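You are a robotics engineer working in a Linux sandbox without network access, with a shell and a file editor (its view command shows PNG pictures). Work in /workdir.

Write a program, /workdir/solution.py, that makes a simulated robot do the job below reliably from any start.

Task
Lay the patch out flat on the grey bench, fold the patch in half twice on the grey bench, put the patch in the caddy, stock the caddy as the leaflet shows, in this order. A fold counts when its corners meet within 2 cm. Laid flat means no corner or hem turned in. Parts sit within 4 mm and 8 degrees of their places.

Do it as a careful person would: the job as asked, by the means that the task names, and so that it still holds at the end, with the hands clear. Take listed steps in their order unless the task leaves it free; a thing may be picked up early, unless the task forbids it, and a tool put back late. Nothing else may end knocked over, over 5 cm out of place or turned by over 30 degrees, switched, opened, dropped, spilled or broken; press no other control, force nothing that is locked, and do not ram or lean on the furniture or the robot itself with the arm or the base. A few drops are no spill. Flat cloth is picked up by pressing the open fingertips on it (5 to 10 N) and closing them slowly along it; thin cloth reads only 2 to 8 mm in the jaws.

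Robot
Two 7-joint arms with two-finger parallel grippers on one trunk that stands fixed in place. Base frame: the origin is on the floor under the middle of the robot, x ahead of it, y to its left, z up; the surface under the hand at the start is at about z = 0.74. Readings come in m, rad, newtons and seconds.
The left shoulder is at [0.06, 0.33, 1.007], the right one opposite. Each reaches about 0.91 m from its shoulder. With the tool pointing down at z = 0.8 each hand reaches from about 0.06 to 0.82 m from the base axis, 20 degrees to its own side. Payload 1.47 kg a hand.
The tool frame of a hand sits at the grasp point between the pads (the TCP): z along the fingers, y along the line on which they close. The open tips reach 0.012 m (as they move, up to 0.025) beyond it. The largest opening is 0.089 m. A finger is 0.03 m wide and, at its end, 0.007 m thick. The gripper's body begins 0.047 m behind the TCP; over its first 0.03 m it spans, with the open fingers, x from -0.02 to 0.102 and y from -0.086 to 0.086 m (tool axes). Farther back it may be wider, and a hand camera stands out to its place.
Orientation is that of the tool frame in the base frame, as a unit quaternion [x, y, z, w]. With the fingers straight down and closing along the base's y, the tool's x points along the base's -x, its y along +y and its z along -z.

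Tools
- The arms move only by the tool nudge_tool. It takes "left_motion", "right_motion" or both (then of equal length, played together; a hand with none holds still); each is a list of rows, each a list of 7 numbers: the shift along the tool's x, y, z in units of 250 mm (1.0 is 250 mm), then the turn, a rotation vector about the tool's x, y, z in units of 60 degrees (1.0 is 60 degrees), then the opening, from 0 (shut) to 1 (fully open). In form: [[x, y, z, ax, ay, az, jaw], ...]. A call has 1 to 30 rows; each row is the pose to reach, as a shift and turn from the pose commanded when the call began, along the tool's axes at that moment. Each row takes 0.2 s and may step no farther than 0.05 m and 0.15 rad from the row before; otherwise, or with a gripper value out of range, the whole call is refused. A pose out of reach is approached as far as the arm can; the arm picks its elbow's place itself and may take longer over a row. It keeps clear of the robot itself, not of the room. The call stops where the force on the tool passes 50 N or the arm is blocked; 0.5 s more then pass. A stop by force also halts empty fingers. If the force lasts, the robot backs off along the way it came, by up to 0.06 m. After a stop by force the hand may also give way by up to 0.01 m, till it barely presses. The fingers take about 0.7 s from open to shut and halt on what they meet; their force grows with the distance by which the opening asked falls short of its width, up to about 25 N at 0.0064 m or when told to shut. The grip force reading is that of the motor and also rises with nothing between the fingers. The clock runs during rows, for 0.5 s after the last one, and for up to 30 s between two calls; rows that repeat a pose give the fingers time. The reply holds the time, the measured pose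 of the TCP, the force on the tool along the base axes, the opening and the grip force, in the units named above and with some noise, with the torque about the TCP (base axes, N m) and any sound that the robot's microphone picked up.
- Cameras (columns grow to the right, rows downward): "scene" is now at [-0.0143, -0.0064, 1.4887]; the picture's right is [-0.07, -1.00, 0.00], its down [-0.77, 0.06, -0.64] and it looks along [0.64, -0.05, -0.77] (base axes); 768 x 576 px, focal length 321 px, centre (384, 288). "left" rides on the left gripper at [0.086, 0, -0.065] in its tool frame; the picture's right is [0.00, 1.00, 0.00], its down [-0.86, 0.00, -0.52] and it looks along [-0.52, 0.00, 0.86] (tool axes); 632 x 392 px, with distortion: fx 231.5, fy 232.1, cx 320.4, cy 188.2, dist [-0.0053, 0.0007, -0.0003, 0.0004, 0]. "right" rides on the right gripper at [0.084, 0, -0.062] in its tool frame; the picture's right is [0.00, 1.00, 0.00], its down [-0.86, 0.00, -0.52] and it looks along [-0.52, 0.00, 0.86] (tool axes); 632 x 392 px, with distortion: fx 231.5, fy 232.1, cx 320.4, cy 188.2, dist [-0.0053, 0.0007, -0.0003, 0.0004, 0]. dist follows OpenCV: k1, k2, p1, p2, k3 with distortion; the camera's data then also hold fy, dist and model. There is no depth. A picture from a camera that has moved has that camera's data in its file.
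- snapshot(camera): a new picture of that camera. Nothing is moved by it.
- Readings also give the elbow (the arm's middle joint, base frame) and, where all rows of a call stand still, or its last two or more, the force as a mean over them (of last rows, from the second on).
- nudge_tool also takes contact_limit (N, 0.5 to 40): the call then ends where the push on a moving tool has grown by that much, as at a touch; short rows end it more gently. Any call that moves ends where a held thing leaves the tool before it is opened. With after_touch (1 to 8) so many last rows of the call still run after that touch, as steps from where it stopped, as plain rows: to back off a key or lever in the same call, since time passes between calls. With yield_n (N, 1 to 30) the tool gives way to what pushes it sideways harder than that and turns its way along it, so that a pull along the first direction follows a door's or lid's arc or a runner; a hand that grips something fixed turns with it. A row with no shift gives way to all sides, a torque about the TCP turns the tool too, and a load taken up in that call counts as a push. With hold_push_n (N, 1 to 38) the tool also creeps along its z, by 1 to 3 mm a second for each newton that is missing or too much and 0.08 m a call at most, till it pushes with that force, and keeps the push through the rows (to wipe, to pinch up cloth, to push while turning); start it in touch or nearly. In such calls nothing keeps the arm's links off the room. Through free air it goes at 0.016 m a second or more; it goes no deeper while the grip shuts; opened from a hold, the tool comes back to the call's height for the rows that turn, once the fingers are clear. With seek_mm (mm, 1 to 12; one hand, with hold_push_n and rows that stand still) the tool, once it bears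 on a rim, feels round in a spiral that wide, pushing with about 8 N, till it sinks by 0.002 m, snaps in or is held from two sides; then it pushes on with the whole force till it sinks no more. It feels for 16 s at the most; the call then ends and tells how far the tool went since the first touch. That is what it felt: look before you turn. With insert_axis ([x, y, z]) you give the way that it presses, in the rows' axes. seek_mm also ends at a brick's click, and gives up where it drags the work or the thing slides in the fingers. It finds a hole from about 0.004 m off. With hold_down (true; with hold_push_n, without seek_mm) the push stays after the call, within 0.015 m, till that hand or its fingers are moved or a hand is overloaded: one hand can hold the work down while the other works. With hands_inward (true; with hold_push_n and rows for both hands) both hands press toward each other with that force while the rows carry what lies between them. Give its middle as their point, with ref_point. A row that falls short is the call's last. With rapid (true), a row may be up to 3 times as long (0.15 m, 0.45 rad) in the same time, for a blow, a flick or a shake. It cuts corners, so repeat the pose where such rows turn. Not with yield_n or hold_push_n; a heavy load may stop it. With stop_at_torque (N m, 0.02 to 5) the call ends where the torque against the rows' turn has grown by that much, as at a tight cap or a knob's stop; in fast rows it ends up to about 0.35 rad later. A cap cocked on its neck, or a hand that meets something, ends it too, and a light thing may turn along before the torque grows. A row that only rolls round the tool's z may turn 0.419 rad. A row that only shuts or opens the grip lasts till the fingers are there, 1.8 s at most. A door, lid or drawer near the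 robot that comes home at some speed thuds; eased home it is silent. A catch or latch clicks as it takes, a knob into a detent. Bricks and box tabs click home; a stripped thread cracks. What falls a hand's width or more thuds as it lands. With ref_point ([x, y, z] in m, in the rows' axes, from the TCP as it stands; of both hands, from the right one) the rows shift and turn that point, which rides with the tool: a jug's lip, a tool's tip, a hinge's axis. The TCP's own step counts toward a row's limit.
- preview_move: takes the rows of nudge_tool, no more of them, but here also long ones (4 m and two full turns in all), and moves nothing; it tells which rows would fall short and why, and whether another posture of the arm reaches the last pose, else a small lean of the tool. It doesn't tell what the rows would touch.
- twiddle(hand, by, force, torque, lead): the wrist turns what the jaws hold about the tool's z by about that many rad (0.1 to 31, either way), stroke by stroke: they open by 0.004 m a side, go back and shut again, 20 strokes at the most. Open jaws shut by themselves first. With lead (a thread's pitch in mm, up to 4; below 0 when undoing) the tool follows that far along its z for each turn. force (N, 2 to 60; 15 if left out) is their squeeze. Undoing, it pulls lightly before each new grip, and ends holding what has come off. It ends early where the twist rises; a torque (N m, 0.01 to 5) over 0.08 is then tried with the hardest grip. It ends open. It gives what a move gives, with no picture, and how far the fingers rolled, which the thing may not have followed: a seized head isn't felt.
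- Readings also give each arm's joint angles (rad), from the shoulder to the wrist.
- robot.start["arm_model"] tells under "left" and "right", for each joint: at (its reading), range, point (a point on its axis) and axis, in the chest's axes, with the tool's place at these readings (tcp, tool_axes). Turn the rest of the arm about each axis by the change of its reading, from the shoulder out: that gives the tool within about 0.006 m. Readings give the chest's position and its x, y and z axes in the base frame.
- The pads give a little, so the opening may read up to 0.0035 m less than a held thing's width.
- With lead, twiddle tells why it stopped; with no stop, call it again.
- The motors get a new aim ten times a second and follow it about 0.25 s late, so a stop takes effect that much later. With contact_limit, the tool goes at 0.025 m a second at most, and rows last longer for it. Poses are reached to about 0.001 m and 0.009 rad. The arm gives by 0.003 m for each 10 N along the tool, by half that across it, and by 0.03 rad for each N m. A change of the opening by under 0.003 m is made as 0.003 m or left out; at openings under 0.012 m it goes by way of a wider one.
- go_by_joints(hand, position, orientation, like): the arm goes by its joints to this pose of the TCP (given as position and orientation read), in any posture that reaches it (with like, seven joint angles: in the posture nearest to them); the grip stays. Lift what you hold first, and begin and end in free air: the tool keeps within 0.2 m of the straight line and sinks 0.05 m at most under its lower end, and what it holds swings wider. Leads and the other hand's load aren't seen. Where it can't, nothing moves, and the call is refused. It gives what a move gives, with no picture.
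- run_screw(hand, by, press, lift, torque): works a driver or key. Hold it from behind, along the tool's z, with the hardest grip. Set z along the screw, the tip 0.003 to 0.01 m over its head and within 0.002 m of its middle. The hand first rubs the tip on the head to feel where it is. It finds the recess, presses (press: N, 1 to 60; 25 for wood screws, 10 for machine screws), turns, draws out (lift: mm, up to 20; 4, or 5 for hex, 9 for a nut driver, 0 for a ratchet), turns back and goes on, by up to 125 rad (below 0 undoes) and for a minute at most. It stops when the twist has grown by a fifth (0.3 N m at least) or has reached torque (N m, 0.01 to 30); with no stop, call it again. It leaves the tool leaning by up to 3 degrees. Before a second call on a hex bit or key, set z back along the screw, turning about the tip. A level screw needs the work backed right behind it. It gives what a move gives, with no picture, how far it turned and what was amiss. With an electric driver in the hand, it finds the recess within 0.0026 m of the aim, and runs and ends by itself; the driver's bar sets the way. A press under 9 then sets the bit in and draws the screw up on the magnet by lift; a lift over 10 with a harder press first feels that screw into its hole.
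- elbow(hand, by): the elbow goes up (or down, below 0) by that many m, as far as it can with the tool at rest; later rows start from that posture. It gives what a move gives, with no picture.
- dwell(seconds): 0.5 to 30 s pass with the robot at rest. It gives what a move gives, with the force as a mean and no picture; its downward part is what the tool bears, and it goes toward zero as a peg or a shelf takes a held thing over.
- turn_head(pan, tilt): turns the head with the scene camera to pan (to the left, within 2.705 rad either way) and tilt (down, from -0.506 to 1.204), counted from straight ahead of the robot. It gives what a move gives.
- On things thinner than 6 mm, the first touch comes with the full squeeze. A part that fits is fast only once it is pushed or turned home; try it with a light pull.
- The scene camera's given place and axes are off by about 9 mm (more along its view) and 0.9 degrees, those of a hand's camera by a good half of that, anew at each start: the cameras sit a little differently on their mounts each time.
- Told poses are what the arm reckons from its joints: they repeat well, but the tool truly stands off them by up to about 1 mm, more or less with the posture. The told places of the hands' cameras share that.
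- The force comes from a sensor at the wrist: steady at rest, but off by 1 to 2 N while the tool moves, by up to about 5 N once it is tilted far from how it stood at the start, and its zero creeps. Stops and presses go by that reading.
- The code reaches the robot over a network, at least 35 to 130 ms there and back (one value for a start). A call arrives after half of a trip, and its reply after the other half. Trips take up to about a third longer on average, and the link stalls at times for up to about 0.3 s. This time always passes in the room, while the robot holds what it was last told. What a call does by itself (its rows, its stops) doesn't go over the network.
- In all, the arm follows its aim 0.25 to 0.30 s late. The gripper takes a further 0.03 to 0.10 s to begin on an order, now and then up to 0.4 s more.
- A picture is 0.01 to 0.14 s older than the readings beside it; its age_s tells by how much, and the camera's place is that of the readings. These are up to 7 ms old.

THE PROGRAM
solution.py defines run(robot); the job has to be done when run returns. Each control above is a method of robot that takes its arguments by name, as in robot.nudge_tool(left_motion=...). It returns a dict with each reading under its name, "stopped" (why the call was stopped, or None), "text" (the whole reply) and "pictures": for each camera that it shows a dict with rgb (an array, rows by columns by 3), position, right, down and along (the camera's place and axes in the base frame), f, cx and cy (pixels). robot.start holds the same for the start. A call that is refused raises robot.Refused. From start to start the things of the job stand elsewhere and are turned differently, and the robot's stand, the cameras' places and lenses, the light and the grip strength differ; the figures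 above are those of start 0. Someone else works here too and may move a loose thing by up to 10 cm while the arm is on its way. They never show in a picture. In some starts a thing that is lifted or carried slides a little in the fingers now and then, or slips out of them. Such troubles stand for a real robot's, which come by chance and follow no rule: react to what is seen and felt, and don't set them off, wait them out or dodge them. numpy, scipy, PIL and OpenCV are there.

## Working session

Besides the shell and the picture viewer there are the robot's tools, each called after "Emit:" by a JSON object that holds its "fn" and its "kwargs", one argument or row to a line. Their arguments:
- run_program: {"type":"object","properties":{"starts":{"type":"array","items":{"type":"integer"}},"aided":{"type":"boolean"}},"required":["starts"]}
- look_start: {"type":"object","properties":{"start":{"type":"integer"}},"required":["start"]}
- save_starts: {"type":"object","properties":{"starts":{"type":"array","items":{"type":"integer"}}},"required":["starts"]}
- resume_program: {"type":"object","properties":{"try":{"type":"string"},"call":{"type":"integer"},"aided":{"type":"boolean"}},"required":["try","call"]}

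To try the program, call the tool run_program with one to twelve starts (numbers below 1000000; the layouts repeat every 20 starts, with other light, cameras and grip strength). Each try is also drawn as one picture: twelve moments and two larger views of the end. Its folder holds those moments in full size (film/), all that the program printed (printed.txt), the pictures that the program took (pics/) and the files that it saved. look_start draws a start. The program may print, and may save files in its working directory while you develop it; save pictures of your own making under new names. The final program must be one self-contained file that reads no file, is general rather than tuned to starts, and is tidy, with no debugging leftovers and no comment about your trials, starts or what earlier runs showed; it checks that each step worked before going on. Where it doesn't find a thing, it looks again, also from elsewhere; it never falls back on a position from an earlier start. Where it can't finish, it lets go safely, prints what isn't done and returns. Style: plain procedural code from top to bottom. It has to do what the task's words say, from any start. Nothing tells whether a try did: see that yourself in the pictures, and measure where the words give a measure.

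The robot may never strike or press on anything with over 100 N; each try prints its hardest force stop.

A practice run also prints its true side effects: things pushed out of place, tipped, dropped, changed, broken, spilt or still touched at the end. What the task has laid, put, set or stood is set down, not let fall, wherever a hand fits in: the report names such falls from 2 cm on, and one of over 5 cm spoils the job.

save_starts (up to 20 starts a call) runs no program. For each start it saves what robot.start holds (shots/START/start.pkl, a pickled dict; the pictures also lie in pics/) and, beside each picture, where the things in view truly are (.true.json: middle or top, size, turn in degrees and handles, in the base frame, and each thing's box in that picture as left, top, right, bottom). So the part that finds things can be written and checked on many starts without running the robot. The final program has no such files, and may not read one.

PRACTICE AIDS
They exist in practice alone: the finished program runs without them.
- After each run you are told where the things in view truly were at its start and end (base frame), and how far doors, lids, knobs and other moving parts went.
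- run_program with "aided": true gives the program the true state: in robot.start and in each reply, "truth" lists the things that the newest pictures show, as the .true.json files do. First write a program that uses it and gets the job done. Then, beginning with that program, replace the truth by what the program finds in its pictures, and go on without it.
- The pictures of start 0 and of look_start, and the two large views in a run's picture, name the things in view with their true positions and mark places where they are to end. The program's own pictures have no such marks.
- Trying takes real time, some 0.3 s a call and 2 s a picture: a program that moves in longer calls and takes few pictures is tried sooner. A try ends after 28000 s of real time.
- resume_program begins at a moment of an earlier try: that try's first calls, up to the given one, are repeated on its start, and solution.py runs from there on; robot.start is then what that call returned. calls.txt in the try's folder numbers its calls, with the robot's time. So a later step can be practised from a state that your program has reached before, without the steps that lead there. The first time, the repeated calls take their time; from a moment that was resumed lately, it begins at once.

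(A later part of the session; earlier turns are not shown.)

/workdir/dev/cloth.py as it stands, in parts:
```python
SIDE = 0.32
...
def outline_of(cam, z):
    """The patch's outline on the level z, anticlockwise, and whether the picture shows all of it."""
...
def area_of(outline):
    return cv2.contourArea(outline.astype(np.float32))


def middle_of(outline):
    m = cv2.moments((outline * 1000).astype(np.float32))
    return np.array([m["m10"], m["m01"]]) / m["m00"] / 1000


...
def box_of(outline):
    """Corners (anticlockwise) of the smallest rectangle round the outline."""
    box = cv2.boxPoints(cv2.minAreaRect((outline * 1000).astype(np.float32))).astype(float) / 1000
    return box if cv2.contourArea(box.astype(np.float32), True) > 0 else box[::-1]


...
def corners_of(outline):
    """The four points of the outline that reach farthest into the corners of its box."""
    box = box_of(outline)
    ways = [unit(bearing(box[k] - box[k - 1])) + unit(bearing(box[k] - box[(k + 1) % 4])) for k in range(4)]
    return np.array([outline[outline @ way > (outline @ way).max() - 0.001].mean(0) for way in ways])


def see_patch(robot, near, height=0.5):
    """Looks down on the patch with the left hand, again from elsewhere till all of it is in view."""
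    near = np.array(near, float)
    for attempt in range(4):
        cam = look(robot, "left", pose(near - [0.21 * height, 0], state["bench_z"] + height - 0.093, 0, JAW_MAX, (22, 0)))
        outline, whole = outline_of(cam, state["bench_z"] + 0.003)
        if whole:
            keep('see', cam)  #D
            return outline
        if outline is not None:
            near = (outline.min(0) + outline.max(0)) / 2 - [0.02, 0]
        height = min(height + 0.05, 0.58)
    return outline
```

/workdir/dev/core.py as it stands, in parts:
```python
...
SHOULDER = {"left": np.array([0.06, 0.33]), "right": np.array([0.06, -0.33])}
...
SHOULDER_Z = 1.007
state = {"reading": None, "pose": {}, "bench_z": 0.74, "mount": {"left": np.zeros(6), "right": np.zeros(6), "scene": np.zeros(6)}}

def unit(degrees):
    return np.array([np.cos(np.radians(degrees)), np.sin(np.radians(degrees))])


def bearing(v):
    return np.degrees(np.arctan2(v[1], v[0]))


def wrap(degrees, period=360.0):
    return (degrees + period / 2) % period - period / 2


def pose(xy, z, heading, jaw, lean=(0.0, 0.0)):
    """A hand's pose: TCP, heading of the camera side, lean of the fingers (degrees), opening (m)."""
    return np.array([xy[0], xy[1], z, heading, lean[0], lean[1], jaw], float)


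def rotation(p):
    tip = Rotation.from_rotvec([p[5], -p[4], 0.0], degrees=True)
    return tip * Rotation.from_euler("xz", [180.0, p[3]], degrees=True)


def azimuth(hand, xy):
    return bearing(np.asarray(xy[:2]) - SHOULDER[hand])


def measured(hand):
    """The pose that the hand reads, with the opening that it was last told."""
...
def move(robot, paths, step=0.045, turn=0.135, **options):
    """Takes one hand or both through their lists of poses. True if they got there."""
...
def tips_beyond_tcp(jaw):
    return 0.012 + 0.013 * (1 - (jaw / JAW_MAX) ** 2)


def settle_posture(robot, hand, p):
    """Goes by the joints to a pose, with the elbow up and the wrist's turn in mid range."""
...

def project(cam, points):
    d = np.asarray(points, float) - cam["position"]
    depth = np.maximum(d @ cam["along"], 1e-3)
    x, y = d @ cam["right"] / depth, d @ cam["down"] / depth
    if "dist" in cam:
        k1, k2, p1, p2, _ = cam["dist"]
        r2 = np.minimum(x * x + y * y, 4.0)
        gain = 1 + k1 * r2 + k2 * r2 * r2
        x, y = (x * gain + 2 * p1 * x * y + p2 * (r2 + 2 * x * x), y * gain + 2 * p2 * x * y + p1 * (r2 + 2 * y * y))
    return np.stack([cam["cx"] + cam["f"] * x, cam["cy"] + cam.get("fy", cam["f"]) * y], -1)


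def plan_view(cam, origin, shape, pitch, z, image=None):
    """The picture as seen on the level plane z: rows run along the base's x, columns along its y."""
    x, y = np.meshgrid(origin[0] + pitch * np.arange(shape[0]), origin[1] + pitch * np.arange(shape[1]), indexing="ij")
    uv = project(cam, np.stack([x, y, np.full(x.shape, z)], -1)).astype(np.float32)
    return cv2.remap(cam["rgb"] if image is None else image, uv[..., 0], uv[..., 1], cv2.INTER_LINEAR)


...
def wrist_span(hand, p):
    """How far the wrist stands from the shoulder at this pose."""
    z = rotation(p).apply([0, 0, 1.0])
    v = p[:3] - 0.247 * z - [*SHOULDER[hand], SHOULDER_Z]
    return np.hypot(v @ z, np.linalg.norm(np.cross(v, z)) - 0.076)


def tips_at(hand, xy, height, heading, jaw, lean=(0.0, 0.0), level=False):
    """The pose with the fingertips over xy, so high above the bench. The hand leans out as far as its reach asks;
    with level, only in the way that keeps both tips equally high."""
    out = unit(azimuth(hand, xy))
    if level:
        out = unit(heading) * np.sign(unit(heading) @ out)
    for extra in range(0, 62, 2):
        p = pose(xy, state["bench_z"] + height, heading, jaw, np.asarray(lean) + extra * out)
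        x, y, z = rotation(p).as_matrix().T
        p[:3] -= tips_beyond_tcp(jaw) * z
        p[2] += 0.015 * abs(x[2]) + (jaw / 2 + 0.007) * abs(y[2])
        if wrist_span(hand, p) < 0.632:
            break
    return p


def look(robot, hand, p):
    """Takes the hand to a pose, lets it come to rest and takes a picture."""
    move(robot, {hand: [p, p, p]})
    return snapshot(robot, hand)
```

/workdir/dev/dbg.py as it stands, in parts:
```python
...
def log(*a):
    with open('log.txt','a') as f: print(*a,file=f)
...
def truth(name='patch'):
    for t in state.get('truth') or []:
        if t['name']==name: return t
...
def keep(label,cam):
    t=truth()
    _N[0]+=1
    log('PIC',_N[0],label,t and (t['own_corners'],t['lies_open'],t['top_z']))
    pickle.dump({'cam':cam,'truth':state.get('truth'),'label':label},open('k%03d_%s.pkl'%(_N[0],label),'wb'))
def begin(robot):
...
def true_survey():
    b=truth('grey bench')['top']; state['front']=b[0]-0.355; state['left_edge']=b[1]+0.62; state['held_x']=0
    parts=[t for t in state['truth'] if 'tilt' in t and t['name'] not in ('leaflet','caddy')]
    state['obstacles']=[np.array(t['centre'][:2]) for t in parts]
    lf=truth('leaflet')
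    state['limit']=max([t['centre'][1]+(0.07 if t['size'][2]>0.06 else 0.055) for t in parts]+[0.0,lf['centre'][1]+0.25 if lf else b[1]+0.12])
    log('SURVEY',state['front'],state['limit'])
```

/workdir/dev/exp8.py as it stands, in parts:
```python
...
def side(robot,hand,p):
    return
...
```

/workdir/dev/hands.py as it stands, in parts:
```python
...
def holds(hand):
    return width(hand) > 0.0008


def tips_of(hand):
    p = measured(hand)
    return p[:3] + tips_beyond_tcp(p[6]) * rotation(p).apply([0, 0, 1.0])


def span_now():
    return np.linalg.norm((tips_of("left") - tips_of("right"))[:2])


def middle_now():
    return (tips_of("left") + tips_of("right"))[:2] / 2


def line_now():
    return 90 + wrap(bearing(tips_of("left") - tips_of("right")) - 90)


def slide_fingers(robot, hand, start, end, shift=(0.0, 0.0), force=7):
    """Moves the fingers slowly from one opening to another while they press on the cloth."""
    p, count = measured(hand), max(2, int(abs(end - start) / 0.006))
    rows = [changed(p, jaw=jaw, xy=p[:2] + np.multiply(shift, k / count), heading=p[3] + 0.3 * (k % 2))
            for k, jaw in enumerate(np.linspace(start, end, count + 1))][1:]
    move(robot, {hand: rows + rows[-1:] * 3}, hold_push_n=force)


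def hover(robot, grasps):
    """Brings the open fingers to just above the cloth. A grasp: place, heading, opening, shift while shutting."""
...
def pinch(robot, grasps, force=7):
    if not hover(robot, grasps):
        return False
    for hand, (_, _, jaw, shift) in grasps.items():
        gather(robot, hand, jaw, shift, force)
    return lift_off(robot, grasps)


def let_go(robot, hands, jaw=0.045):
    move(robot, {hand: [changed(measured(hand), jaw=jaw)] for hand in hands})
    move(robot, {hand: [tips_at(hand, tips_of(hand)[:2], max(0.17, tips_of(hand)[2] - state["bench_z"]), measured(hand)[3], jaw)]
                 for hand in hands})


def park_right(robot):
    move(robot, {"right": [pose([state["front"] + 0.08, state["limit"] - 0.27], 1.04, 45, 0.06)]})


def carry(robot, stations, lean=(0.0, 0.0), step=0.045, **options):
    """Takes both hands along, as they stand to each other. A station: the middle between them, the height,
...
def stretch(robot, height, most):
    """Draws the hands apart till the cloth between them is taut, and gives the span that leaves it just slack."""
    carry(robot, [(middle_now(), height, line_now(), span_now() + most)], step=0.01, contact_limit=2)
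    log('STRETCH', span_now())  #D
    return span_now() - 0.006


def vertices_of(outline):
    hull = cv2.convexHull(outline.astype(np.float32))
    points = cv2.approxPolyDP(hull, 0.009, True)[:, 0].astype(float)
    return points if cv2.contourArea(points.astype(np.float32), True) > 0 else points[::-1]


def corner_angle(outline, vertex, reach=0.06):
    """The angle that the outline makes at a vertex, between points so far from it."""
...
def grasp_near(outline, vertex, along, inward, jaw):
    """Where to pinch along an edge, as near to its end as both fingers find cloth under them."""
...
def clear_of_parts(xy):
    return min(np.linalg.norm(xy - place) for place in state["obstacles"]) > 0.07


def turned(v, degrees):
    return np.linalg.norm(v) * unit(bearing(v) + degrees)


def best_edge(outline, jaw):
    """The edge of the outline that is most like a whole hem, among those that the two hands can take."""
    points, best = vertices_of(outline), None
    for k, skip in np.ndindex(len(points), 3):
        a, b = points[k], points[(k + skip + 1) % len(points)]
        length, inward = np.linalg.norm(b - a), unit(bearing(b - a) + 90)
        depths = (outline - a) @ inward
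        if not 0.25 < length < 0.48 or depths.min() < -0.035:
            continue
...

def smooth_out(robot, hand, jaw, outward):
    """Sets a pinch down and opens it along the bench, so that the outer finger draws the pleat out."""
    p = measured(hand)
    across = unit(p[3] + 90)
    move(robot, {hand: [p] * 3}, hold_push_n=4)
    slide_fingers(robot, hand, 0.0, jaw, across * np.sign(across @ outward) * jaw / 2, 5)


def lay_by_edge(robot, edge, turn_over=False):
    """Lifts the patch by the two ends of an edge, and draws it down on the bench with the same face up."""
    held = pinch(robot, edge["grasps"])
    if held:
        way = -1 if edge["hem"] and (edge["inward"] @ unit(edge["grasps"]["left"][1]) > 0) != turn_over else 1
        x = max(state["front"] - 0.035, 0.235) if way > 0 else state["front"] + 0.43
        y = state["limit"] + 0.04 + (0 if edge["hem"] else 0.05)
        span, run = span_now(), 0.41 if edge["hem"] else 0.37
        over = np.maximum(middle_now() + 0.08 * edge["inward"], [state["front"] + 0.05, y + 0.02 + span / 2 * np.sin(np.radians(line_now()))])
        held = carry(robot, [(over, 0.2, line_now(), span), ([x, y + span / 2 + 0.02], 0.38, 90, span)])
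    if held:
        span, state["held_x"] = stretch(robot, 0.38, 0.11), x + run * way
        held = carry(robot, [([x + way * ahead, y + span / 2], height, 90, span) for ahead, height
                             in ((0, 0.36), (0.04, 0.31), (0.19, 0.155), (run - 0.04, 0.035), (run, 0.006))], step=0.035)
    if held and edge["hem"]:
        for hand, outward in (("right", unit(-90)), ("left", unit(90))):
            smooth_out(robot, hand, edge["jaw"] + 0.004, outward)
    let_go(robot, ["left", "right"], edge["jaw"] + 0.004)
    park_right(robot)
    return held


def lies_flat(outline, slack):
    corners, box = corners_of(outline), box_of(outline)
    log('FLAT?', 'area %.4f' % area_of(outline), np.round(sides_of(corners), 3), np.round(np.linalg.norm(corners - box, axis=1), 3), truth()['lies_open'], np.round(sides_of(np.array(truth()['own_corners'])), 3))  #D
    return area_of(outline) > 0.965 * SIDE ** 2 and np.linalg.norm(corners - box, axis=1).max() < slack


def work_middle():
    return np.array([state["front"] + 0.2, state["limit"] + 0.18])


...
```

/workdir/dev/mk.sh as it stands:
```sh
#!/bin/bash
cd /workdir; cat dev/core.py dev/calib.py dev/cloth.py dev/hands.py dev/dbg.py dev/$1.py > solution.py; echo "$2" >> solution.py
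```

View /tmp/m.png

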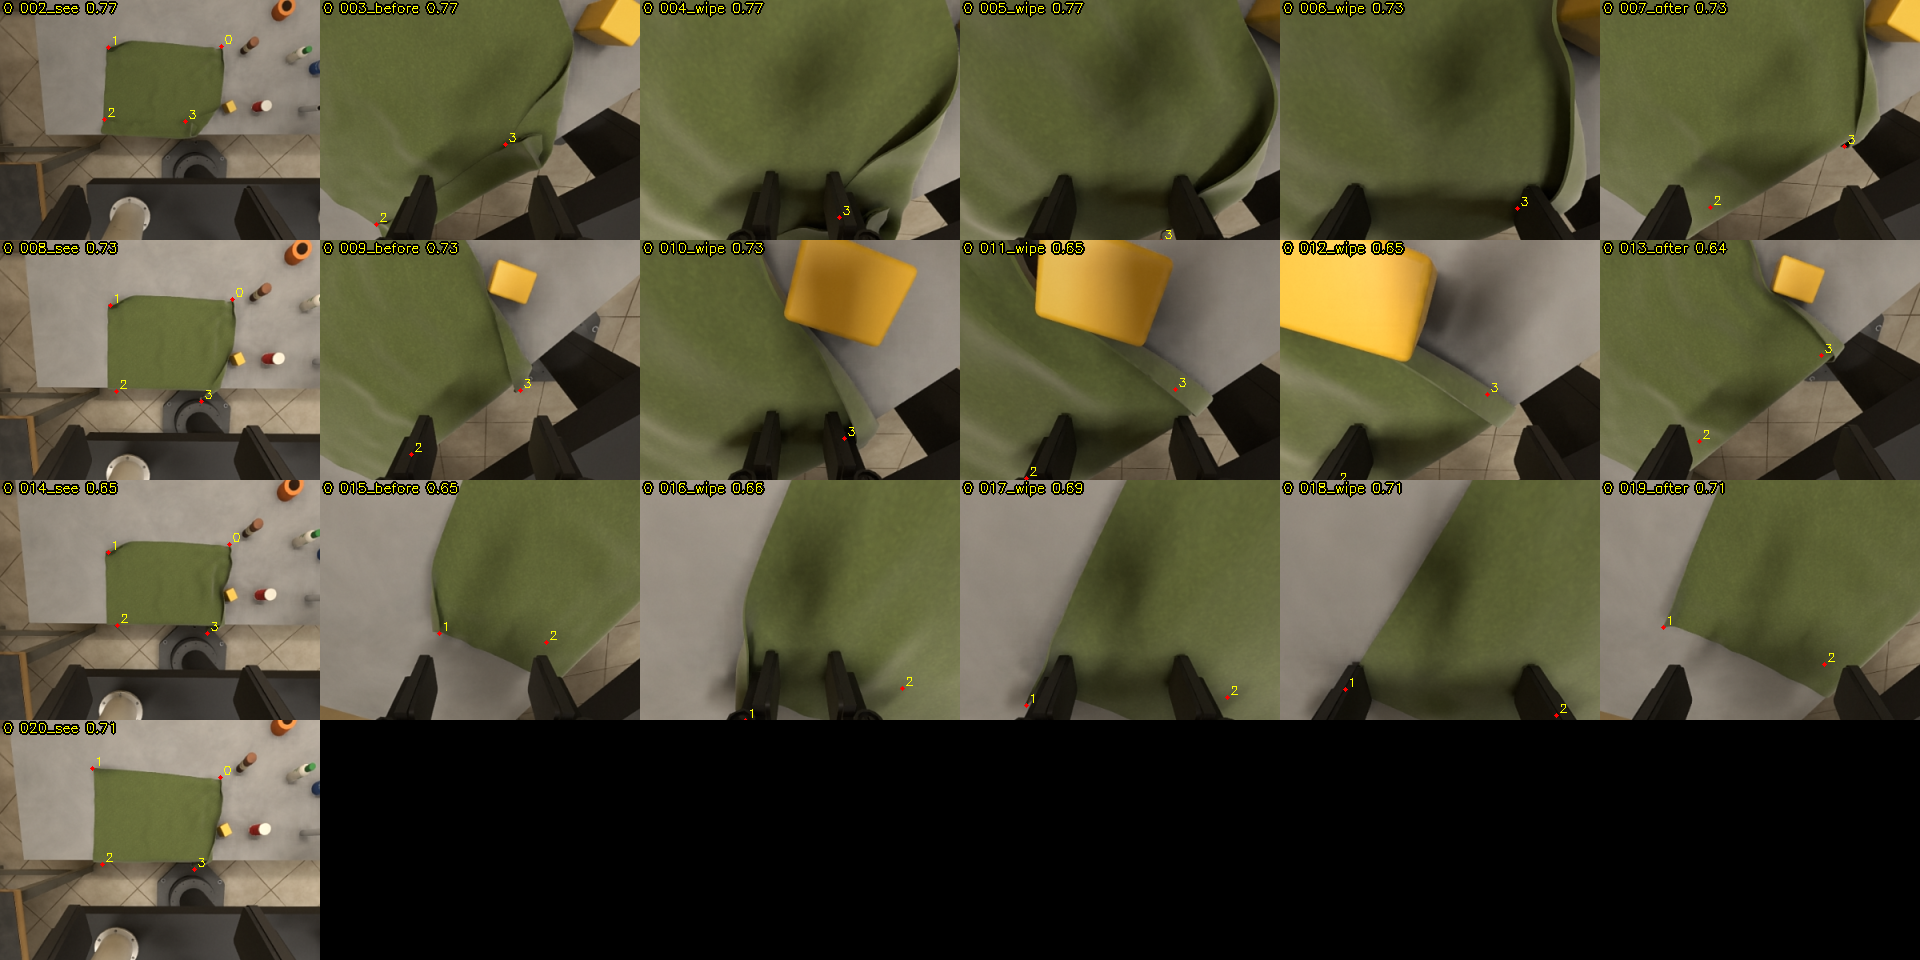

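```bash
cd /workdir
python3 - <<'EOF'
s=open('dev/core.py').read()
a=s.index('def tips_at'); b=s.index('def look')
s=s[:a]+'''def brushes_parts(p):
    """Whether the gripper's body would touch the top of a part that stands on the bench."""
    for place, radius, top in state["obstacles"]:
        x, y, z = rotation(p).inv().apply([*place, state["bench_z"] + top] - p[:3])
        if -0.03 - radius < x < 0.11 + radius and abs(y) < 0.09 + radius and z < -0.04:
            return True
    return False


def tips_at(hand, xy, height, heading, jaw, lean=(0.0, 0.0), level=False):
    """The pose with the fingertips over xy, so high above the bench. The hand leans as far as its reach and the parts
    ask; with level, only in the way that keeps both tips equally high."""
    out, best = unit(heading if level else azimuth(hand, xy)), None
    most = 16 if height < 0.1 else 36
    for extra in sorted(range(-60, 62, 2), key=abs):
        p = pose(xy, state["bench_z"] + height, heading, jaw, np.asarray(lean) + extra * out)
        x, y, z = rotation(p).as_matrix().T
        p[:3] -= tips_beyond_tcp(jaw) * z
        p[2] += 0.015 * abs(x[2]) + (jaw / 2 + 0.007) * abs(y[2])
        cramped = 0.27 - np.linalg.norm((p[:3] - 0.247 * z)[:2] - SHOULDER[hand])
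        fault = 10 * max(wrist_span(hand, p) - 0.632, 0) + max(cramped, 0) + 0.05 * brushes_parts(p) + (-x[2] > np.sin(np.radians(most)))
        if best is None or fault < best[0] - 0.002:
            best = fault, p
        if fault == 0:
            break
    return best[1]


'''+s[b:]
s=s.replace('"bench_z": 0.74,','"bench_z": 0.74, "obstacles": [],')
s=s.replace('''def project(''','''def tidy_posture(robot, hand):
    """Brings the elbow back up where it has swung far to a side."""
    if abs(state["reading"][hand + "_joint angles"][2]) > 0.9:
        settle_posture(robot, hand, state["pose"][hand])


def project(''')
open('dev/core.py','w').write(s)

s=open('dev/dbg.py').read()
s=s.replace("state['obstacles']=[np.array(t['centre'][:2]) for t in parts]","state['obstacles']=[(np.array(t['centre'][:2]),max(t['size'][:2])/2,t['size'][2]) for t in parts]")
s=s.replace("lf['centre'][1]+0.25","lf['centre'][1]+0.26")
open('dev/dbg.py','w').write(s)

s=open('dev/cloth.py').read()
s=s.replace("""            keep('see', cam)  #D
""","""            keep('see', cam)  #D
            tidy_posture(robot, "left")
""")
open('dev/cloth.py','w').write(s)

s=open('dev/hands.py').read()
s=s.replace('''1.04, 45, 0.06)]})
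''','''1.04, 45, 0.06)]})
    tidy_posture(robot, "right")
''')
s=s.replace("for place in state[\"obstacles\"]) > 0.07","for place, _, _ in state[\"obstacles\"]) > 0.06")
a=s.index('def best_edge'); b=s.index('def smooth_out')
s=s[:a]+'''def edge_grasps(outline, right, left, inward, jaw):
    """How the hands take the two ends of an edge, and what that costs in lean and twist; None if they can't."""
    line = 90 + wrap(bearing(left - right) - 90)
    left_xy = grasp_near(outline, left, -unit(line), inward, jaw)
    if not -20 < line < 195 or left_xy is None:
        return None
    for swing in np.sign(azimuth("right", right) - line + 90) * np.array([0, 15, 30, 45]):
        heading = line - 90 + swing
        right_xy = grasp_near(outline, right, unit(line + swing), turned(inward, swing), jaw)
        if right_xy is None or np.linalg.norm(left_xy - right_xy) < 0.19 or not clear_of_parts(right_xy):
            continue
        p = tips_at("right", right_xy, 0.05, heading, jaw, level=True)
        if np.hypot(*p[4:6]) <= 36 and wrist_span("right", p) < 0.635:
            grasps = {"right": (right_xy, heading, jaw, unit(line + swing) * jaw / 2), "left": (left_xy, line - 90, jaw, -unit(line) * jaw / 2)}
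            return grasps, np.hypot(*p[4:6]) / 15 + abs(swing) / 20 + abs(line - 90) / 120
    return None


def best_edge(outline, jaw):
    """The edge of the outline that is most like a whole hem, among those that the two hands can take."""
    points, best = vertices_of(outline), None
    for k, skip in np.ndindex(len(points), 3):
        a, b = points[k], points[(k + skip + 1) % len(points)]
        length, along, inward = np.linalg.norm(b - a), unit(bearing(b - a)), unit(bearing(b - a) + 90)
        depths = (outline - a) @ inward
        if not 0.24 < length < 0.48 or depths.min() < -0.035:
            continue
        tenth = np.floor(10 * (outline - a) @ along / length)
        wavy = np.std([0, 0] + [depths[tenth == n].min() for n in range(10)])
        angles = np.array([corner_angle(outline, a), corner_angle(outline, b)])
        unlike = min(abs(length - SIDE) / 0.015, 3 + abs(length - SIDE) / 0.04) + np.abs(angles - 90).sum() / 20 + wavy / 0.002
        just_held = max(abs(a[0] - state["held_x"]), abs(b[0] - state["held_x"])) < 0.1
        for right, left, away in ((a, b, True), (b, a, depths.max() < 0.21)):
            found = edge_grasps(outline, right, left, inward, jaw)
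            if found is None:
                continue
            cost = unlike + found[1] + 8 * just_held + (0 if away else 10 if area_of(outline) > 0.8 * SIDE ** 2 else 0.5)
            log('  edge', np.round(right, 3), np.round(left, 3), 'len %.3f' % length, angles.round(), 'wavy %.4f' % wavy, away, 'cost %.1f' % cost, 'unlike %.1f' % unlike)  #D
            if best is None or cost < best["cost"]:
                best = dict(cost=cost, inward=inward, hem=depths.max() > 0.21, away=away, jaw=jaw, grasps=found[0])
    return best


'''+s[b:]
a=s.index('def lay_by_edge'); b=s.index('def lies_flat')
s=s[:a]+'''def set_down(robot):
    """Lowers what a hand still holds onto the free part of the bench and lets go."""
    for hand, other in (("left", "right"), ("right", "left")):
        if holds(hand) and state["pose"][hand][6] == 0 and tips_of(hand)[2] > state["bench_z"] + 0.06:
            let_go(robot, [other])
            park(robot, other)
            heading, xy = measured(hand)[3], work_middle() - [0, 0.05 if hand == "right" else 0]
            move(robot, {hand: [tips_at(hand, tips_of(hand)[:2], 0.45, heading, 0), tips_at(hand, xy, 0.45, heading, 0),
                                tips_at(hand, xy + [-0.08, 0.05], 0.03, heading, 0)]})
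            let_go(robot, [hand])


def lay_by_edge(robot, edge):
    """Lifts the patch by the two ends of an edge and draws it down on the bench with the same face up. Drawn away
    from the robot, it runs over the bench's front edge, which combs out the hem that trails."""
    front, held = state["front"], pinch(robot, edge["grasps"])
    if edge["away"]:
        track = [(-0.03, 0.4), (-0.03, 0.23), (0.1, 0.17), (0.22, 0.05), (0.3, 0.025), (0.345, 0.006)]
    else:
        track = [(0.42, 0.38), (0.42, 0.35), (0.38, 0.31), (0.23, 0.155), (0.09, 0.035), (0.05, 0.006)]
    y = state["limit"] + (0.05 if edge["hem"] else 0.09)
    if held:
        span = span_now()
        over = np.maximum(middle_now() + 0.08 * edge["inward"], [front + 0.05, y + 0.02 + span / 2 * np.sin(np.radians(line_now()))])
        held = carry(robot, [(over, 0.2, line_now(), span), (over, 0.38, line_now(), span),
                             ([front + track[0][0], y + span / 2 + 0.02], track[0][1], 90, span)])
    if held:
        span, state["held_x"] = stretch(robot, track[0][1], 0.11), front + track[-1][0]
        held = carry(robot, [([front + ahead, y + span / 2], height, 90, span) for ahead, height in track[1:]], step=0.035)
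    if held and edge["hem"]:
        for hand, outward in (("right", unit(-90)), ("left", unit(90))):
            smooth_out(robot, hand, edge["jaw"] + 0.004, outward)
    set_down(robot)
    let_go(robot, ["left", "right"], edge["jaw"] + 0.004)
    park(robot, "right")
    return held


def corner_gaps(outline):
    """For each corner of the outline's box, the way from it to the nearest point of the outline."""
    return np.array([outline[np.argmin(np.linalg.norm(outline - corner, axis=1))] - corner for corner in box_of(outline)])


def wipe_corner(robot, outline, k):
    """Holds the patch down with one finger while the other wipes out over a corner that stands up."""
    box, gap = box_of(outline), corner_gaps(outline)[k]
    inward = unit(bearing(gap + 0.01 * unit(bearing(box[k - 2] - box[k]))))
    reach = min(2 * np.linalg.norm(gap) + 0.035, 0.09)
    xy = box[k] + reach * inward
    heading = azimuth("left", xy) + wrap(bearing(inward) + 90 - azimuth("left", xy), 180)
    if hover(robot, {"left": (xy, heading, 0.0, None)}):
        move(robot, {"left": [measured("left")] * 3}, hold_push_n=5)
        slide_fingers(robot, "left", 0.0, reach - 0.012, -inward * (reach - 0.012) / 2, 5)
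    let_go(robot, ["left"], reach - 0.012)


'''+s[b:]
s=s.replace('''def park_right(robot):
    move(robot, {"right": [pose([state["front"] + 0.08, state["limit"] - 0.27], 1.04, 45, 0.06)]})
    tidy_posture(robot, "right")
''','''def park(robot, hand):
    y, heading = (state["limit"] - 0.27, 45) if hand == "right" else (state["limit"] + 0.5, 0)
    move(robot, {hand: [pose([state["front"] + 0.1, y], 1.06, heading, 0.06)]})
    tidy_posture(robot, hand)
''').replace('park_right(robot)','park(robot, "right")')
s=s.replace("np.round(np.linalg.norm(corners - box, axis=1), 3), truth","np.round(np.linalg.norm(corner_gaps(outline), axis=1), 3), np.round(1000*np.array(truth()['own_corners'])[:,2]-740), truth")
s=s.replace("np.linalg.norm(corners - box, axis=1).max() < slack","np.linalg.norm(corner_gaps(outline), axis=1).max() < slack")
open('dev/hands.py','w').write(s)
EOF
cat > dev/exp17.py <<'EOF'

def run(robot):
    begin(robot); robot.dwell(seconds=0.5)
    state.update(front=.32,limit=.1,held_x=0.67,obstacles=[(np.array([.393,.045]),.017,.042),(np.array([.546,.004]),.011,.062)]); state['mount']['left']=np.array([-1.4,3.2,1.2,.8,1,-1.5])/1000
    o=see_patch(robot,work_middle())
    for n in range(3):
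        lay_by_edge(robot,best_edge(o,0.036))
        o=see_patch(robot,work_middle()); lies_flat(o,0.014)
        bad=[k for k in range(4) if np.linalg.norm(corner_gaps(o)[k])>0.011 and box_of(o)[k][0]<0.5]
        for k in bad: wipe_corner(robot,o,k)
        if bad: o=see_patch(robot,middle_of(o)); lies_flat(o,0.014)
EOF
dev/mk.sh exp17 ""
```

```text
(no output)
```

Emit:
{"fn": "resume_program", "kwargs": {
  "try": "runs/026_start0",
  "call": 137,
  "aided": true
}}

```text
start 0: the program ran to its end; ended at 423 s after 67 calls; force stops 0; side effects: none; picture: runs/029_start0/film.png
truly, at the start (base frame, m): patch middle [0.494, 0.177, 0.756], its own corners [[0.485, 0.185, 0.741], [0.413, 0.145, 0.766], [0.468, 0.237, 0.756], [0.613, 0.271, 0.742]], 25% lying open; grey bench top [0.675, -0.05, 0.74], turned -90.0 degrees; caddy top [0.493, -0.38, 0.746], turned -90.0 degrees; eyelet tin middle [0.5, -0.199, 0.76], turned 160.0 degrees; needle case middle [0.546, 0.004, 0.771], turned 176.0 degrees; twine spool middle [0.394, -0.042, 0.768], turned -51.0 degrees; beeswax block middle [0.393, 0.045, 0.761], turned 118.0 degrees; pole splint middle [0.388, -0.172, 0.773], turned -68.0 degrees; seam sealer bottle middle [0.526, -0.126, 0.775], turned -56.0 degrees; patch tape roll middle [0.643, -0.086, 0.755], turned -87.0 degrees; caddy middle [0.525, -0.38, 0.762], turned -90.0 degrees
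truly, at the end (base frame, m): patch middle [0.529, 0.271, 0.742], its own corners [[0.675, 0.404, 0.741], [0.69, 0.114, 0.741], [0.374, 0.102, 0.741], [0.374, 0.43, 0.741]], 97% lying open; grey bench top [0.675, -0.05, 0.74], turned -90.0 degrees; caddy top [0.493, -0.38, 0.746], turned -90.0 degrees; eyelet tin middle [0.5, -0.199, 0.76], turned 160.0 degrees; needle case middle [0.546, 0.004, 0.771], turned 176.0 degrees; twine spool middle [0.394, -0.042, 0.768], turned -51.0 degrees; beeswax block middle [0.392, 0.044, 0.761], turned 119.0 degrees; pole splint middle [0.388, -0.172, 0.773], turned -68.0 degrees; seam sealer bottle middle [0.526, -0.126, 0.775], turned -56.0 degrees; patch tape roll middle [0.643, -0.086, 0.755], turned -87.0 degrees; caddy middle [0.525, -0.38, 0.762], turned -90.0 degrees
```

```bash
cd /workdir; d=$(ls -d runs/* | tail -1); grep "FLAT\|edge\|reach\|left the" $d/log.txt | cut -c1-400; python3 dev/km.py /tmp/m.png 4 1.5 crop=160,0,480,290 $d/k*.pkl
```

```text
  edge [0.401 0.09 ] [0.699 0.103] len 0.298 [100. 119.] wavy 0.0096 True cost 8.9 unlike 8.2
  edge [0.699 0.103] [0.401 0.09 ] len 0.298 [100. 119.] wavy 0.0096 False cost 20.4 unlike 8.2
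  edge [0.449 0.077] [0.699 0.103] len 0.251 [130. 119.] wavy 0.0084 True cost 12.9 unlike 12.2
  edge [0.699 0.103] [0.449 0.077] len 0.251 [130. 119.] wavy 0.0084 False cost 24.6 unlike 12.2
  edge [0.699 0.103] [0.71  0.396] len 0.293 [119.  90.] wavy 0.0016 True cost 13.5 unlike 4.0
  edge [0.401 0.09 ] [0.44  0.403] len 0.315 [115. 100.] wavy 0.0110 False cost 17.6 unlike 7.5
  edge [0.401 0.09 ] [0.4   0.334] len 0.244 [153. 100.] wavy 0.0014 False cost 19.2 unlike 9.2
 298.6 (   52) stopped in row 1 (left hand): the held thing left the tool; the commanded pose is now the measured one r [0.446, 0.0991, 0.7932] [-87.0, -0.0, 0.0] F[0.6, 0.0, 0.3] w0.0031 g24.6 q[0.8, 0.6, 0.1, 1.8, -0.1, 0.8, 2.4] l [0.6541, 0.1099, 0.7903] [-87.0, 0.0, 0.0] F[-0.6, 0.4, -0.2] w0.0 g13.5 q[0.2, 0.8, 0.2, 1.5, -0.2, 0.9, -1.1] stopped in row 1 (left hand): the held thing left the 
FLAT? area 0.0950 [0.276 0.292 0.272 0.311] [0.027 0.036 0.006 0.032] [1. 3. 1. 1.] 0.92 [0.265 0.263 0.285 0.246]
FLAT? area 0.0973 [0.316 0.285 0.296 0.269] [0.034 0.024 0.035 0.006] [1. 3. 1. 1.] 0.94 [0.279 0.255 0.284 0.261]
  edge [0.37  0.089] [0.369 0.404] len 0.315 [113. 114.] wavy 0.0105 False cost 17.9 unlike 7.9
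  edge [0.37  0.089] [0.654 0.125] len 0.286 [114. 123.] wavy 0.0100 True cost 11.5 unlike 10.1
  edge [0.654 0.125] [0.37  0.089] len 0.286 [114. 123.] wavy 0.0100 False cost 21.6 unlike 10.1
  edge [0.654 0.125] [0.639 0.421] len 0.296 [123.  95.] wavy 0.0024 True cost 13.8 unlike 4.7
FLAT? area 0.1001 [0.315 0.284 0.302 0.306] [0.007 0.014 0.032 0.006] [1. 1. 1. 2.] 0.96 [0.309 0.313 0.286 0.267]
  edge [0.379 0.117] [0.695 0.111] len 0.316 [97. 98.] wavy 0.0026 True cost 3.1 unlike 2.3
  edge [0.695 0.111] [0.379 0.117] len 0.316 [97. 98.] wavy 0.0026 False cost 14.4 unlike 2.3
  edge [0.695 0.111] [0.708 0.376] len 0.265 [ 98. 132.] wavy 0.0029 True cost 17.2 unlike 7.6
  edge [0.379 0.117] [0.389 0.423] len 0.306 [94. 97.] wavy 0.0018 False cost 12.4 unlike 2.4
FLAT? area 0.0996 [0.308 0.3   0.299 0.32 ] [0.006 0.012 0.022 0.011] [1. 1. 1. 1.] 0.97 [0.29  0.316 0.328 0.302]
```

View /tmp/m.png

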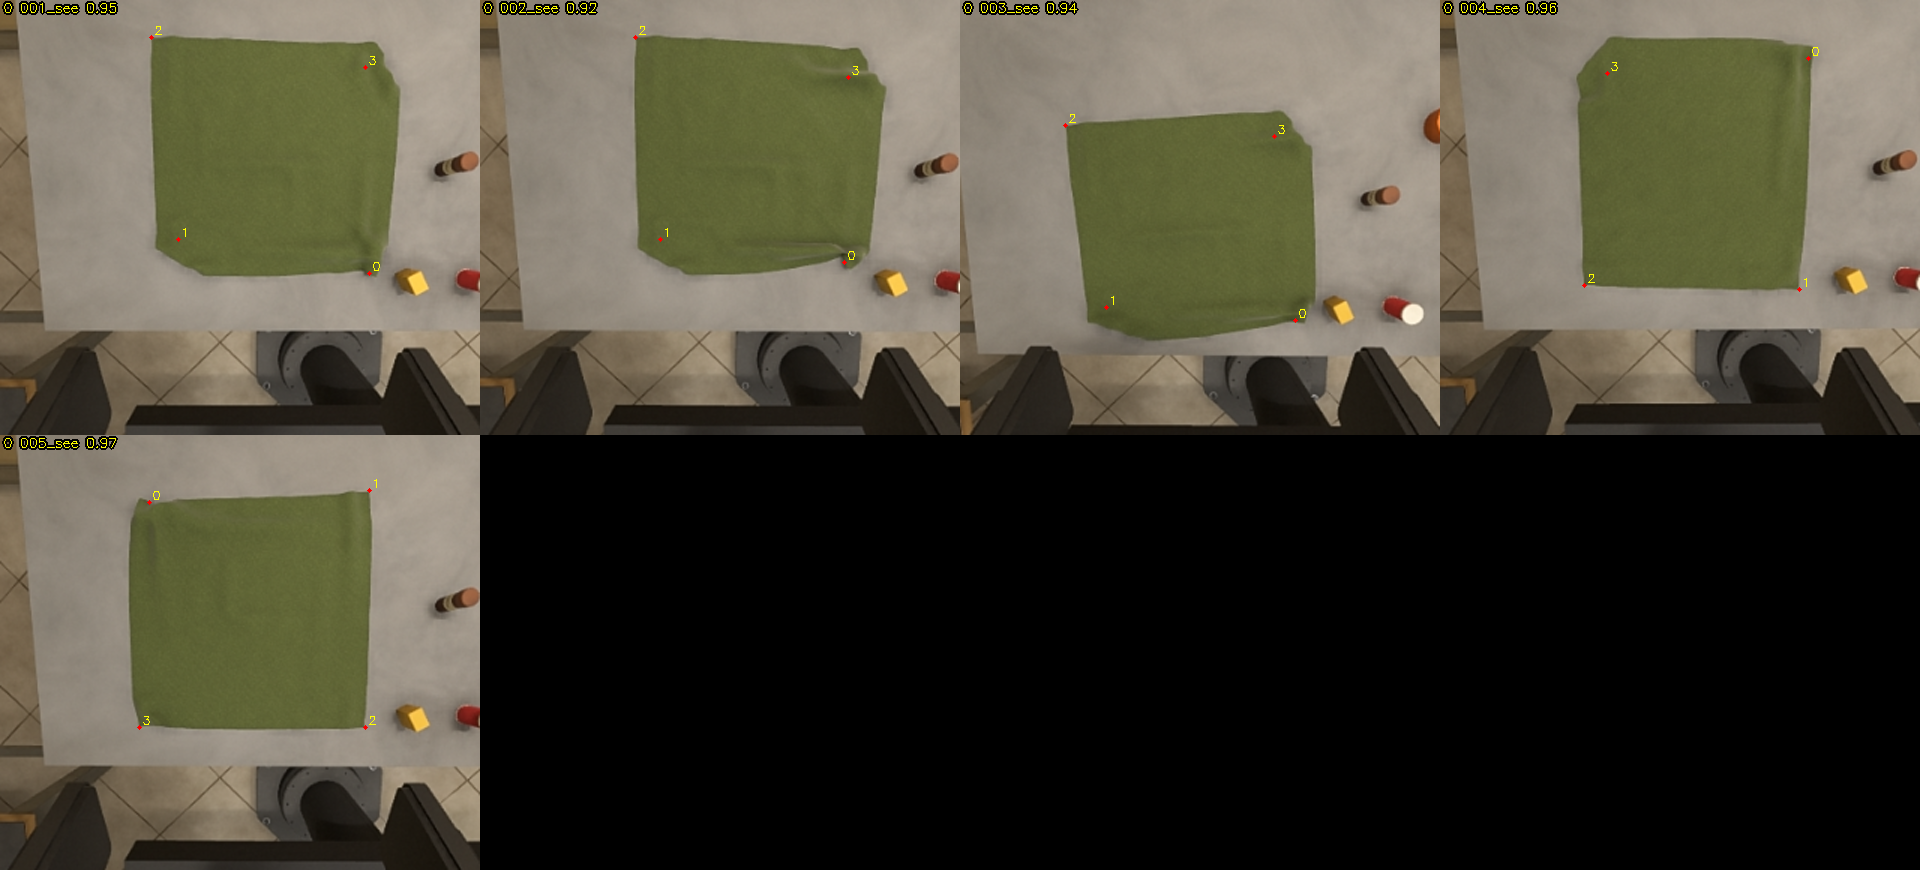

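```bash
cd /workdir
grep -A22 "PIC 7 " runs/026_start10/log.txt | cut -c1-300; cat > /tmp/t.py <<'EOF'
import glob,pickle,sys
exec(''.join(open('/workdir/dev/%s.py'%n).read() for n in ('core','calib','cloth')))
ims=[]
for f in ['026_start10/k007_see','026_start10/k008_see','025_start19/k004_see']:
    d=pickle.load(open(f'/workdir/runs/{f}.pkl','rb')); t=[t for t in d['truth'] if t['name']=='patch'][0]
    o,w=outline_of(d['cam'],.743); org=middle_of(o)-.21
    im=plan_view(d['cam'],org,(630,630),.42/630,.743); im=np.clip(im*1.6,0,255).astype(np.uint8)
    for c in t['own_corners']: cv2.circle(im,tuple(int(v) for v in ((np.array(c[:2])-org)/.42*630)[::-1]),3,(255,0,0),-1)
    for c in corners_of(o): cv2.circle(im,tuple(int(v) for v in ((c-org)/.42*630)[::-1]),3,(0,0,255),-1)
    print(corners_of(o).round(4).tolist(),t['own_corners'])
    ims.append(im[::-1,::-1])
cv2.imwrite('/tmp/m.png',np.hstack(ims)[...,::-1])
EOF
python3 /tmp/t.py
```

```text
PIC 7 see ([[0.528, 0.459, 0.741], [0.537, 0.127, 0.742], [0.229, 0.113, 0.744], [0.229, 0.443, 0.741]], 0.98, 0.753)
FLAT? area 0.1002 [0.322 0.304 0.324 0.295] [0.016 0.003 0.01  0.004] 0.98 [0.332 0.308 0.33  0.299]
STAGE flat 236.3
 240.7 (  674)  r [0.3878, 0.1389, 0.8424] [91.0, -0.0, 0.0] F[0.3, 0.2, -0.2] w0.0391 g0.1 q[0.7, 0.5, 0.3, 1.8, -0.2, 0.9, -0.5] l [0.3834, 0.4372, 0.8425] [91.0, 0.0, -0.0] F[-0.2, 0.0, -0.3] w0.038 g0.1 q[0.1, -0.2, -0.4, 2.7, -0.1, 0.7, 1.4]
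 242.1 (  676)  r [0.3877, 0.1387, 0.7714] [91.0, -0.0, -0.0] F[0.1, 0.2, 0.2] w0.0391 g0.0 q[0.7, 0.6, 0.3, 1.8, -0.3, 0.8, -0.5] l [0.3829, 0.4358, 0.7706] [91.0, 0.0, -0.0] F[0.0, 0.1, 0.1] w0.038 g0.1 q[0.1, 0.0, -0.4, 2.7, 0.0, 0.4, 1.3]
 243.9 (  681)  r [0.3888, 0.1396, 0.7659] [91.0, 0.0, 0.0] F[-0.2, 0.2, 4.5] w0.0372 g0.2 q[0.7, 0.6, 0.3, 1.8, -0.3, 0.7, -0.5]
 246.3 (  689)  r [0.3884, 0.1409, 0.7664] [91.0, 0.0, -0.0] F[-1.2, -0.2, 7.6] w0.0027 g8.8 q[0.7, 0.6, 0.3, 1.8, -0.3, 0.8, -0.4]
 247.7 (  693)  l [0.383, 0.4358, 0.7652] [91.0, 0.0, -0.0] F[-1.6, -0.5, 6.5] w0.0384 g0.4 q[0.1, 0.0, -0.4, 2.7, 0.0, 0.4, 1.2]
 250.1 (  702)  l [0.3845, 0.4357, 0.7655] [91.0, 0.0, 0.0] F[-0.4, 0.9, 6.5] w0.0023 g27.6 q[0.1, 0.0, -0.4, 2.7, 0.0, 0.4, 1.3]
 251.1 (  706)  r [0.388, 0.1383, 0.7907] [91.0, 0.0, -0.0] F[0.2, 0.2, -0.4] w0.0023 g8.1 q[0.7, 0.6, 0.3, 1.8, -0.3, 0.8, -0.5] l [0.3827, 0.4356, 0.7928] [91.0, 0.0, 0.0] F[-0.4, -0.1, -0.3] w0.0023 g26.6 q[0.1, -0.1, -0.4, 2.7, -0.1, 0.5, 1.3]
 255.0 (  725)  l [0.6121, 0.28, 0.9604] [32.0, 0.0, -0.0] F[-0.2, -0.4, -0.4] w0.0023 g27.5 q[0.3, 0.3, -0.2, 1.7, 0.1, 1.2, 0.6] r [0.3593, 0.1221, 0.9602] [32.0, 0.0, 0.0] F[0.2, 0.4, -0.3] w0.0023 g7.6 q[0.7, 0.3, 0.3, 1.8, -0.1, 1.1, 0.5]
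 256.2 (  730) stopped in row 2 (right hand): the force on the tool changed by as much as was asked; the commanded pose now lies on the row's line, as far along as the tool got l [0.6138, 0.2814, 0.9595] [32.0, -0.0, -0.0] F[-1.4, -0.8, -0.4] w0.0023 g26.6 q[0.3, 0.3, -0.2, 1.7, 0.1, 1.2, 0.6] r [0.
STRETCH 0.30254001015465637
GAPS hang [[-277, -179, -15], [-294, -186, -12], [-15, -6, -22]] max 348 pairs 27 0.07 0.947
 260.3 (  749)  l [0.5094, 0.4448, 0.7772] [32.0, 0.0, 0.0] F[0.1, -0.1, -0.2] w0.0023 g27.3 q[0.0, 0.3, -0.3, 2.3, 0.1, 0.6, 0.2] r [0.2565, 0.2873, 0.7743] [32.0, 0.0, -0.0] F[0.1, 0.4, 0.6] w0.0027 g7.7 q[1.1, 0.9, 0.3, 1.4, -0.2, 1.0, 0.8]
 261.3 (  752)  l [0.5094, 0.4444, 0.7772] [32.0, 0.0, 0.0] F[-0.2, 0.0, -0.3] w0.0304 g0.1 q[0.0, 0.3, -0.3, 2.3, 0.1, 0.6, 0.2] r [0.2565, 0.2872, 0.7742] [32.0, 0.0, -0.0] F[0.0, 0.2, -0.1] w0.0296 g0.0 q[1.1, 0.9, 0.3, 1.4, -0.2, 1.0, 0.8]
 262.1 (  755)  l [0.5012, 0.4569, 0.8168] [32.0, 0.0, 0.0] F[-0.4, -0.1, -0.2] w0.0304 g0.1 q[0.0, 0.2, -0.3, 2.3, 0.1, 0.7, 0.2] r [0.2489, 0.2995, 0.8141] [32.0, 0.0, -0.0] F[0.6, 0.2, -0.5] w0.0296 g0.1 q[1.1, 0.8, 0.3, 1.3, -0.2, 1.1, 0.9]
 263.0 (  755)  l [0.5015, 0.457, 0.8169] [32.0, 0.0, 0.0] F[-0.4, 0.0, -0.4] w0.0304 g0.0 q[0.0, 0.2, -0.3, 2.3, 0.1, 0.7, 0.2] r [0.2487, 0.2998, 0.8145] [32.0, 0.0, -0.0] F[0.3, 0.2, -0.1] w0.0296 g0.0 q[1.1, 0.8, 0.3, 1.3, -0.2, 1.1, 0.9]
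 265.0 (  757)  l [0.5015, 0.4577, 0.933] [32.0, -0.0, -0.0] F[-0.3, -0.4, -0.2] w0.0304 g0.0 q[0.0, 0.0, -0.3, 2.1, 0.0, 1.0, 0.3] r [0.2492, 0.2995, 0.9324] [32.0, 0.0, -0.0] F[0.3, 0.3, -0.2] w0.0296 g0.0 q[1.1, 0.7, 0.3, 1.1, -0.2, 1.3, 0.8]
 269.2 (  761)  r [0.3014, -0.1419, 1.0408] [45.0, -0.0, 0.0] F[0.2, 0.3, -0.1] w0.0608 g0.1 q[0.7, -0.6, -0.0, 2.4, -0.0, 1.4, -0.1]
 272.7 (  765)  l [0.32, 0.2983, 1.1479] [-0.0, 22.0, -0.0] F[0.1, 0.2, -0.5] w0.0889 g0.3 q[0.2, -1.0, -0.0, 2.4, -0.1, 1.4, 0.2]
PIC 8 see ([[0.593, 0.353, 0.741], [0.324, 0.162, 0.746], [0.306, 0.159, 0.741], [0.59, 0.331, 0.742]], 0.52, 0.758)
GAPS fold1 [[-269, -191, 5], [-287, -194, 0], [-3, -22, 1]] max 346 pairs 22 0.52 0.758
[[0.2305, 0.4399], [0.2313, 0.1181], [0.5348, 0.1339], [0.5248, 0.458]] [[0.528, 0.459, 0.741], [0.537, 0.127, 0.742], [0.229, 0.113, 0.744], [0.229, 0.443, 0.741]]
[[0.2385, 0.2832], [0.3072, 0.1671], [0.5865, 0.3332], [0.5198, 0.4644]] [[0.593, 0.353, 0.741], [0.324, 0.162, 0.746], [0.306, 0.159, 0.741], [0.59, 0.331, 0.742]]
[[0.3393, 0.343], [0.3398, 0.0465], [0.6648, 0.0385], [0.6623, 0.344]] [[0.667, 0.035, 0.741], [0.337, 0.042, 0.741], [0.337, 0.346, 0.741], [0.666, 0.347, 0.741]]
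```

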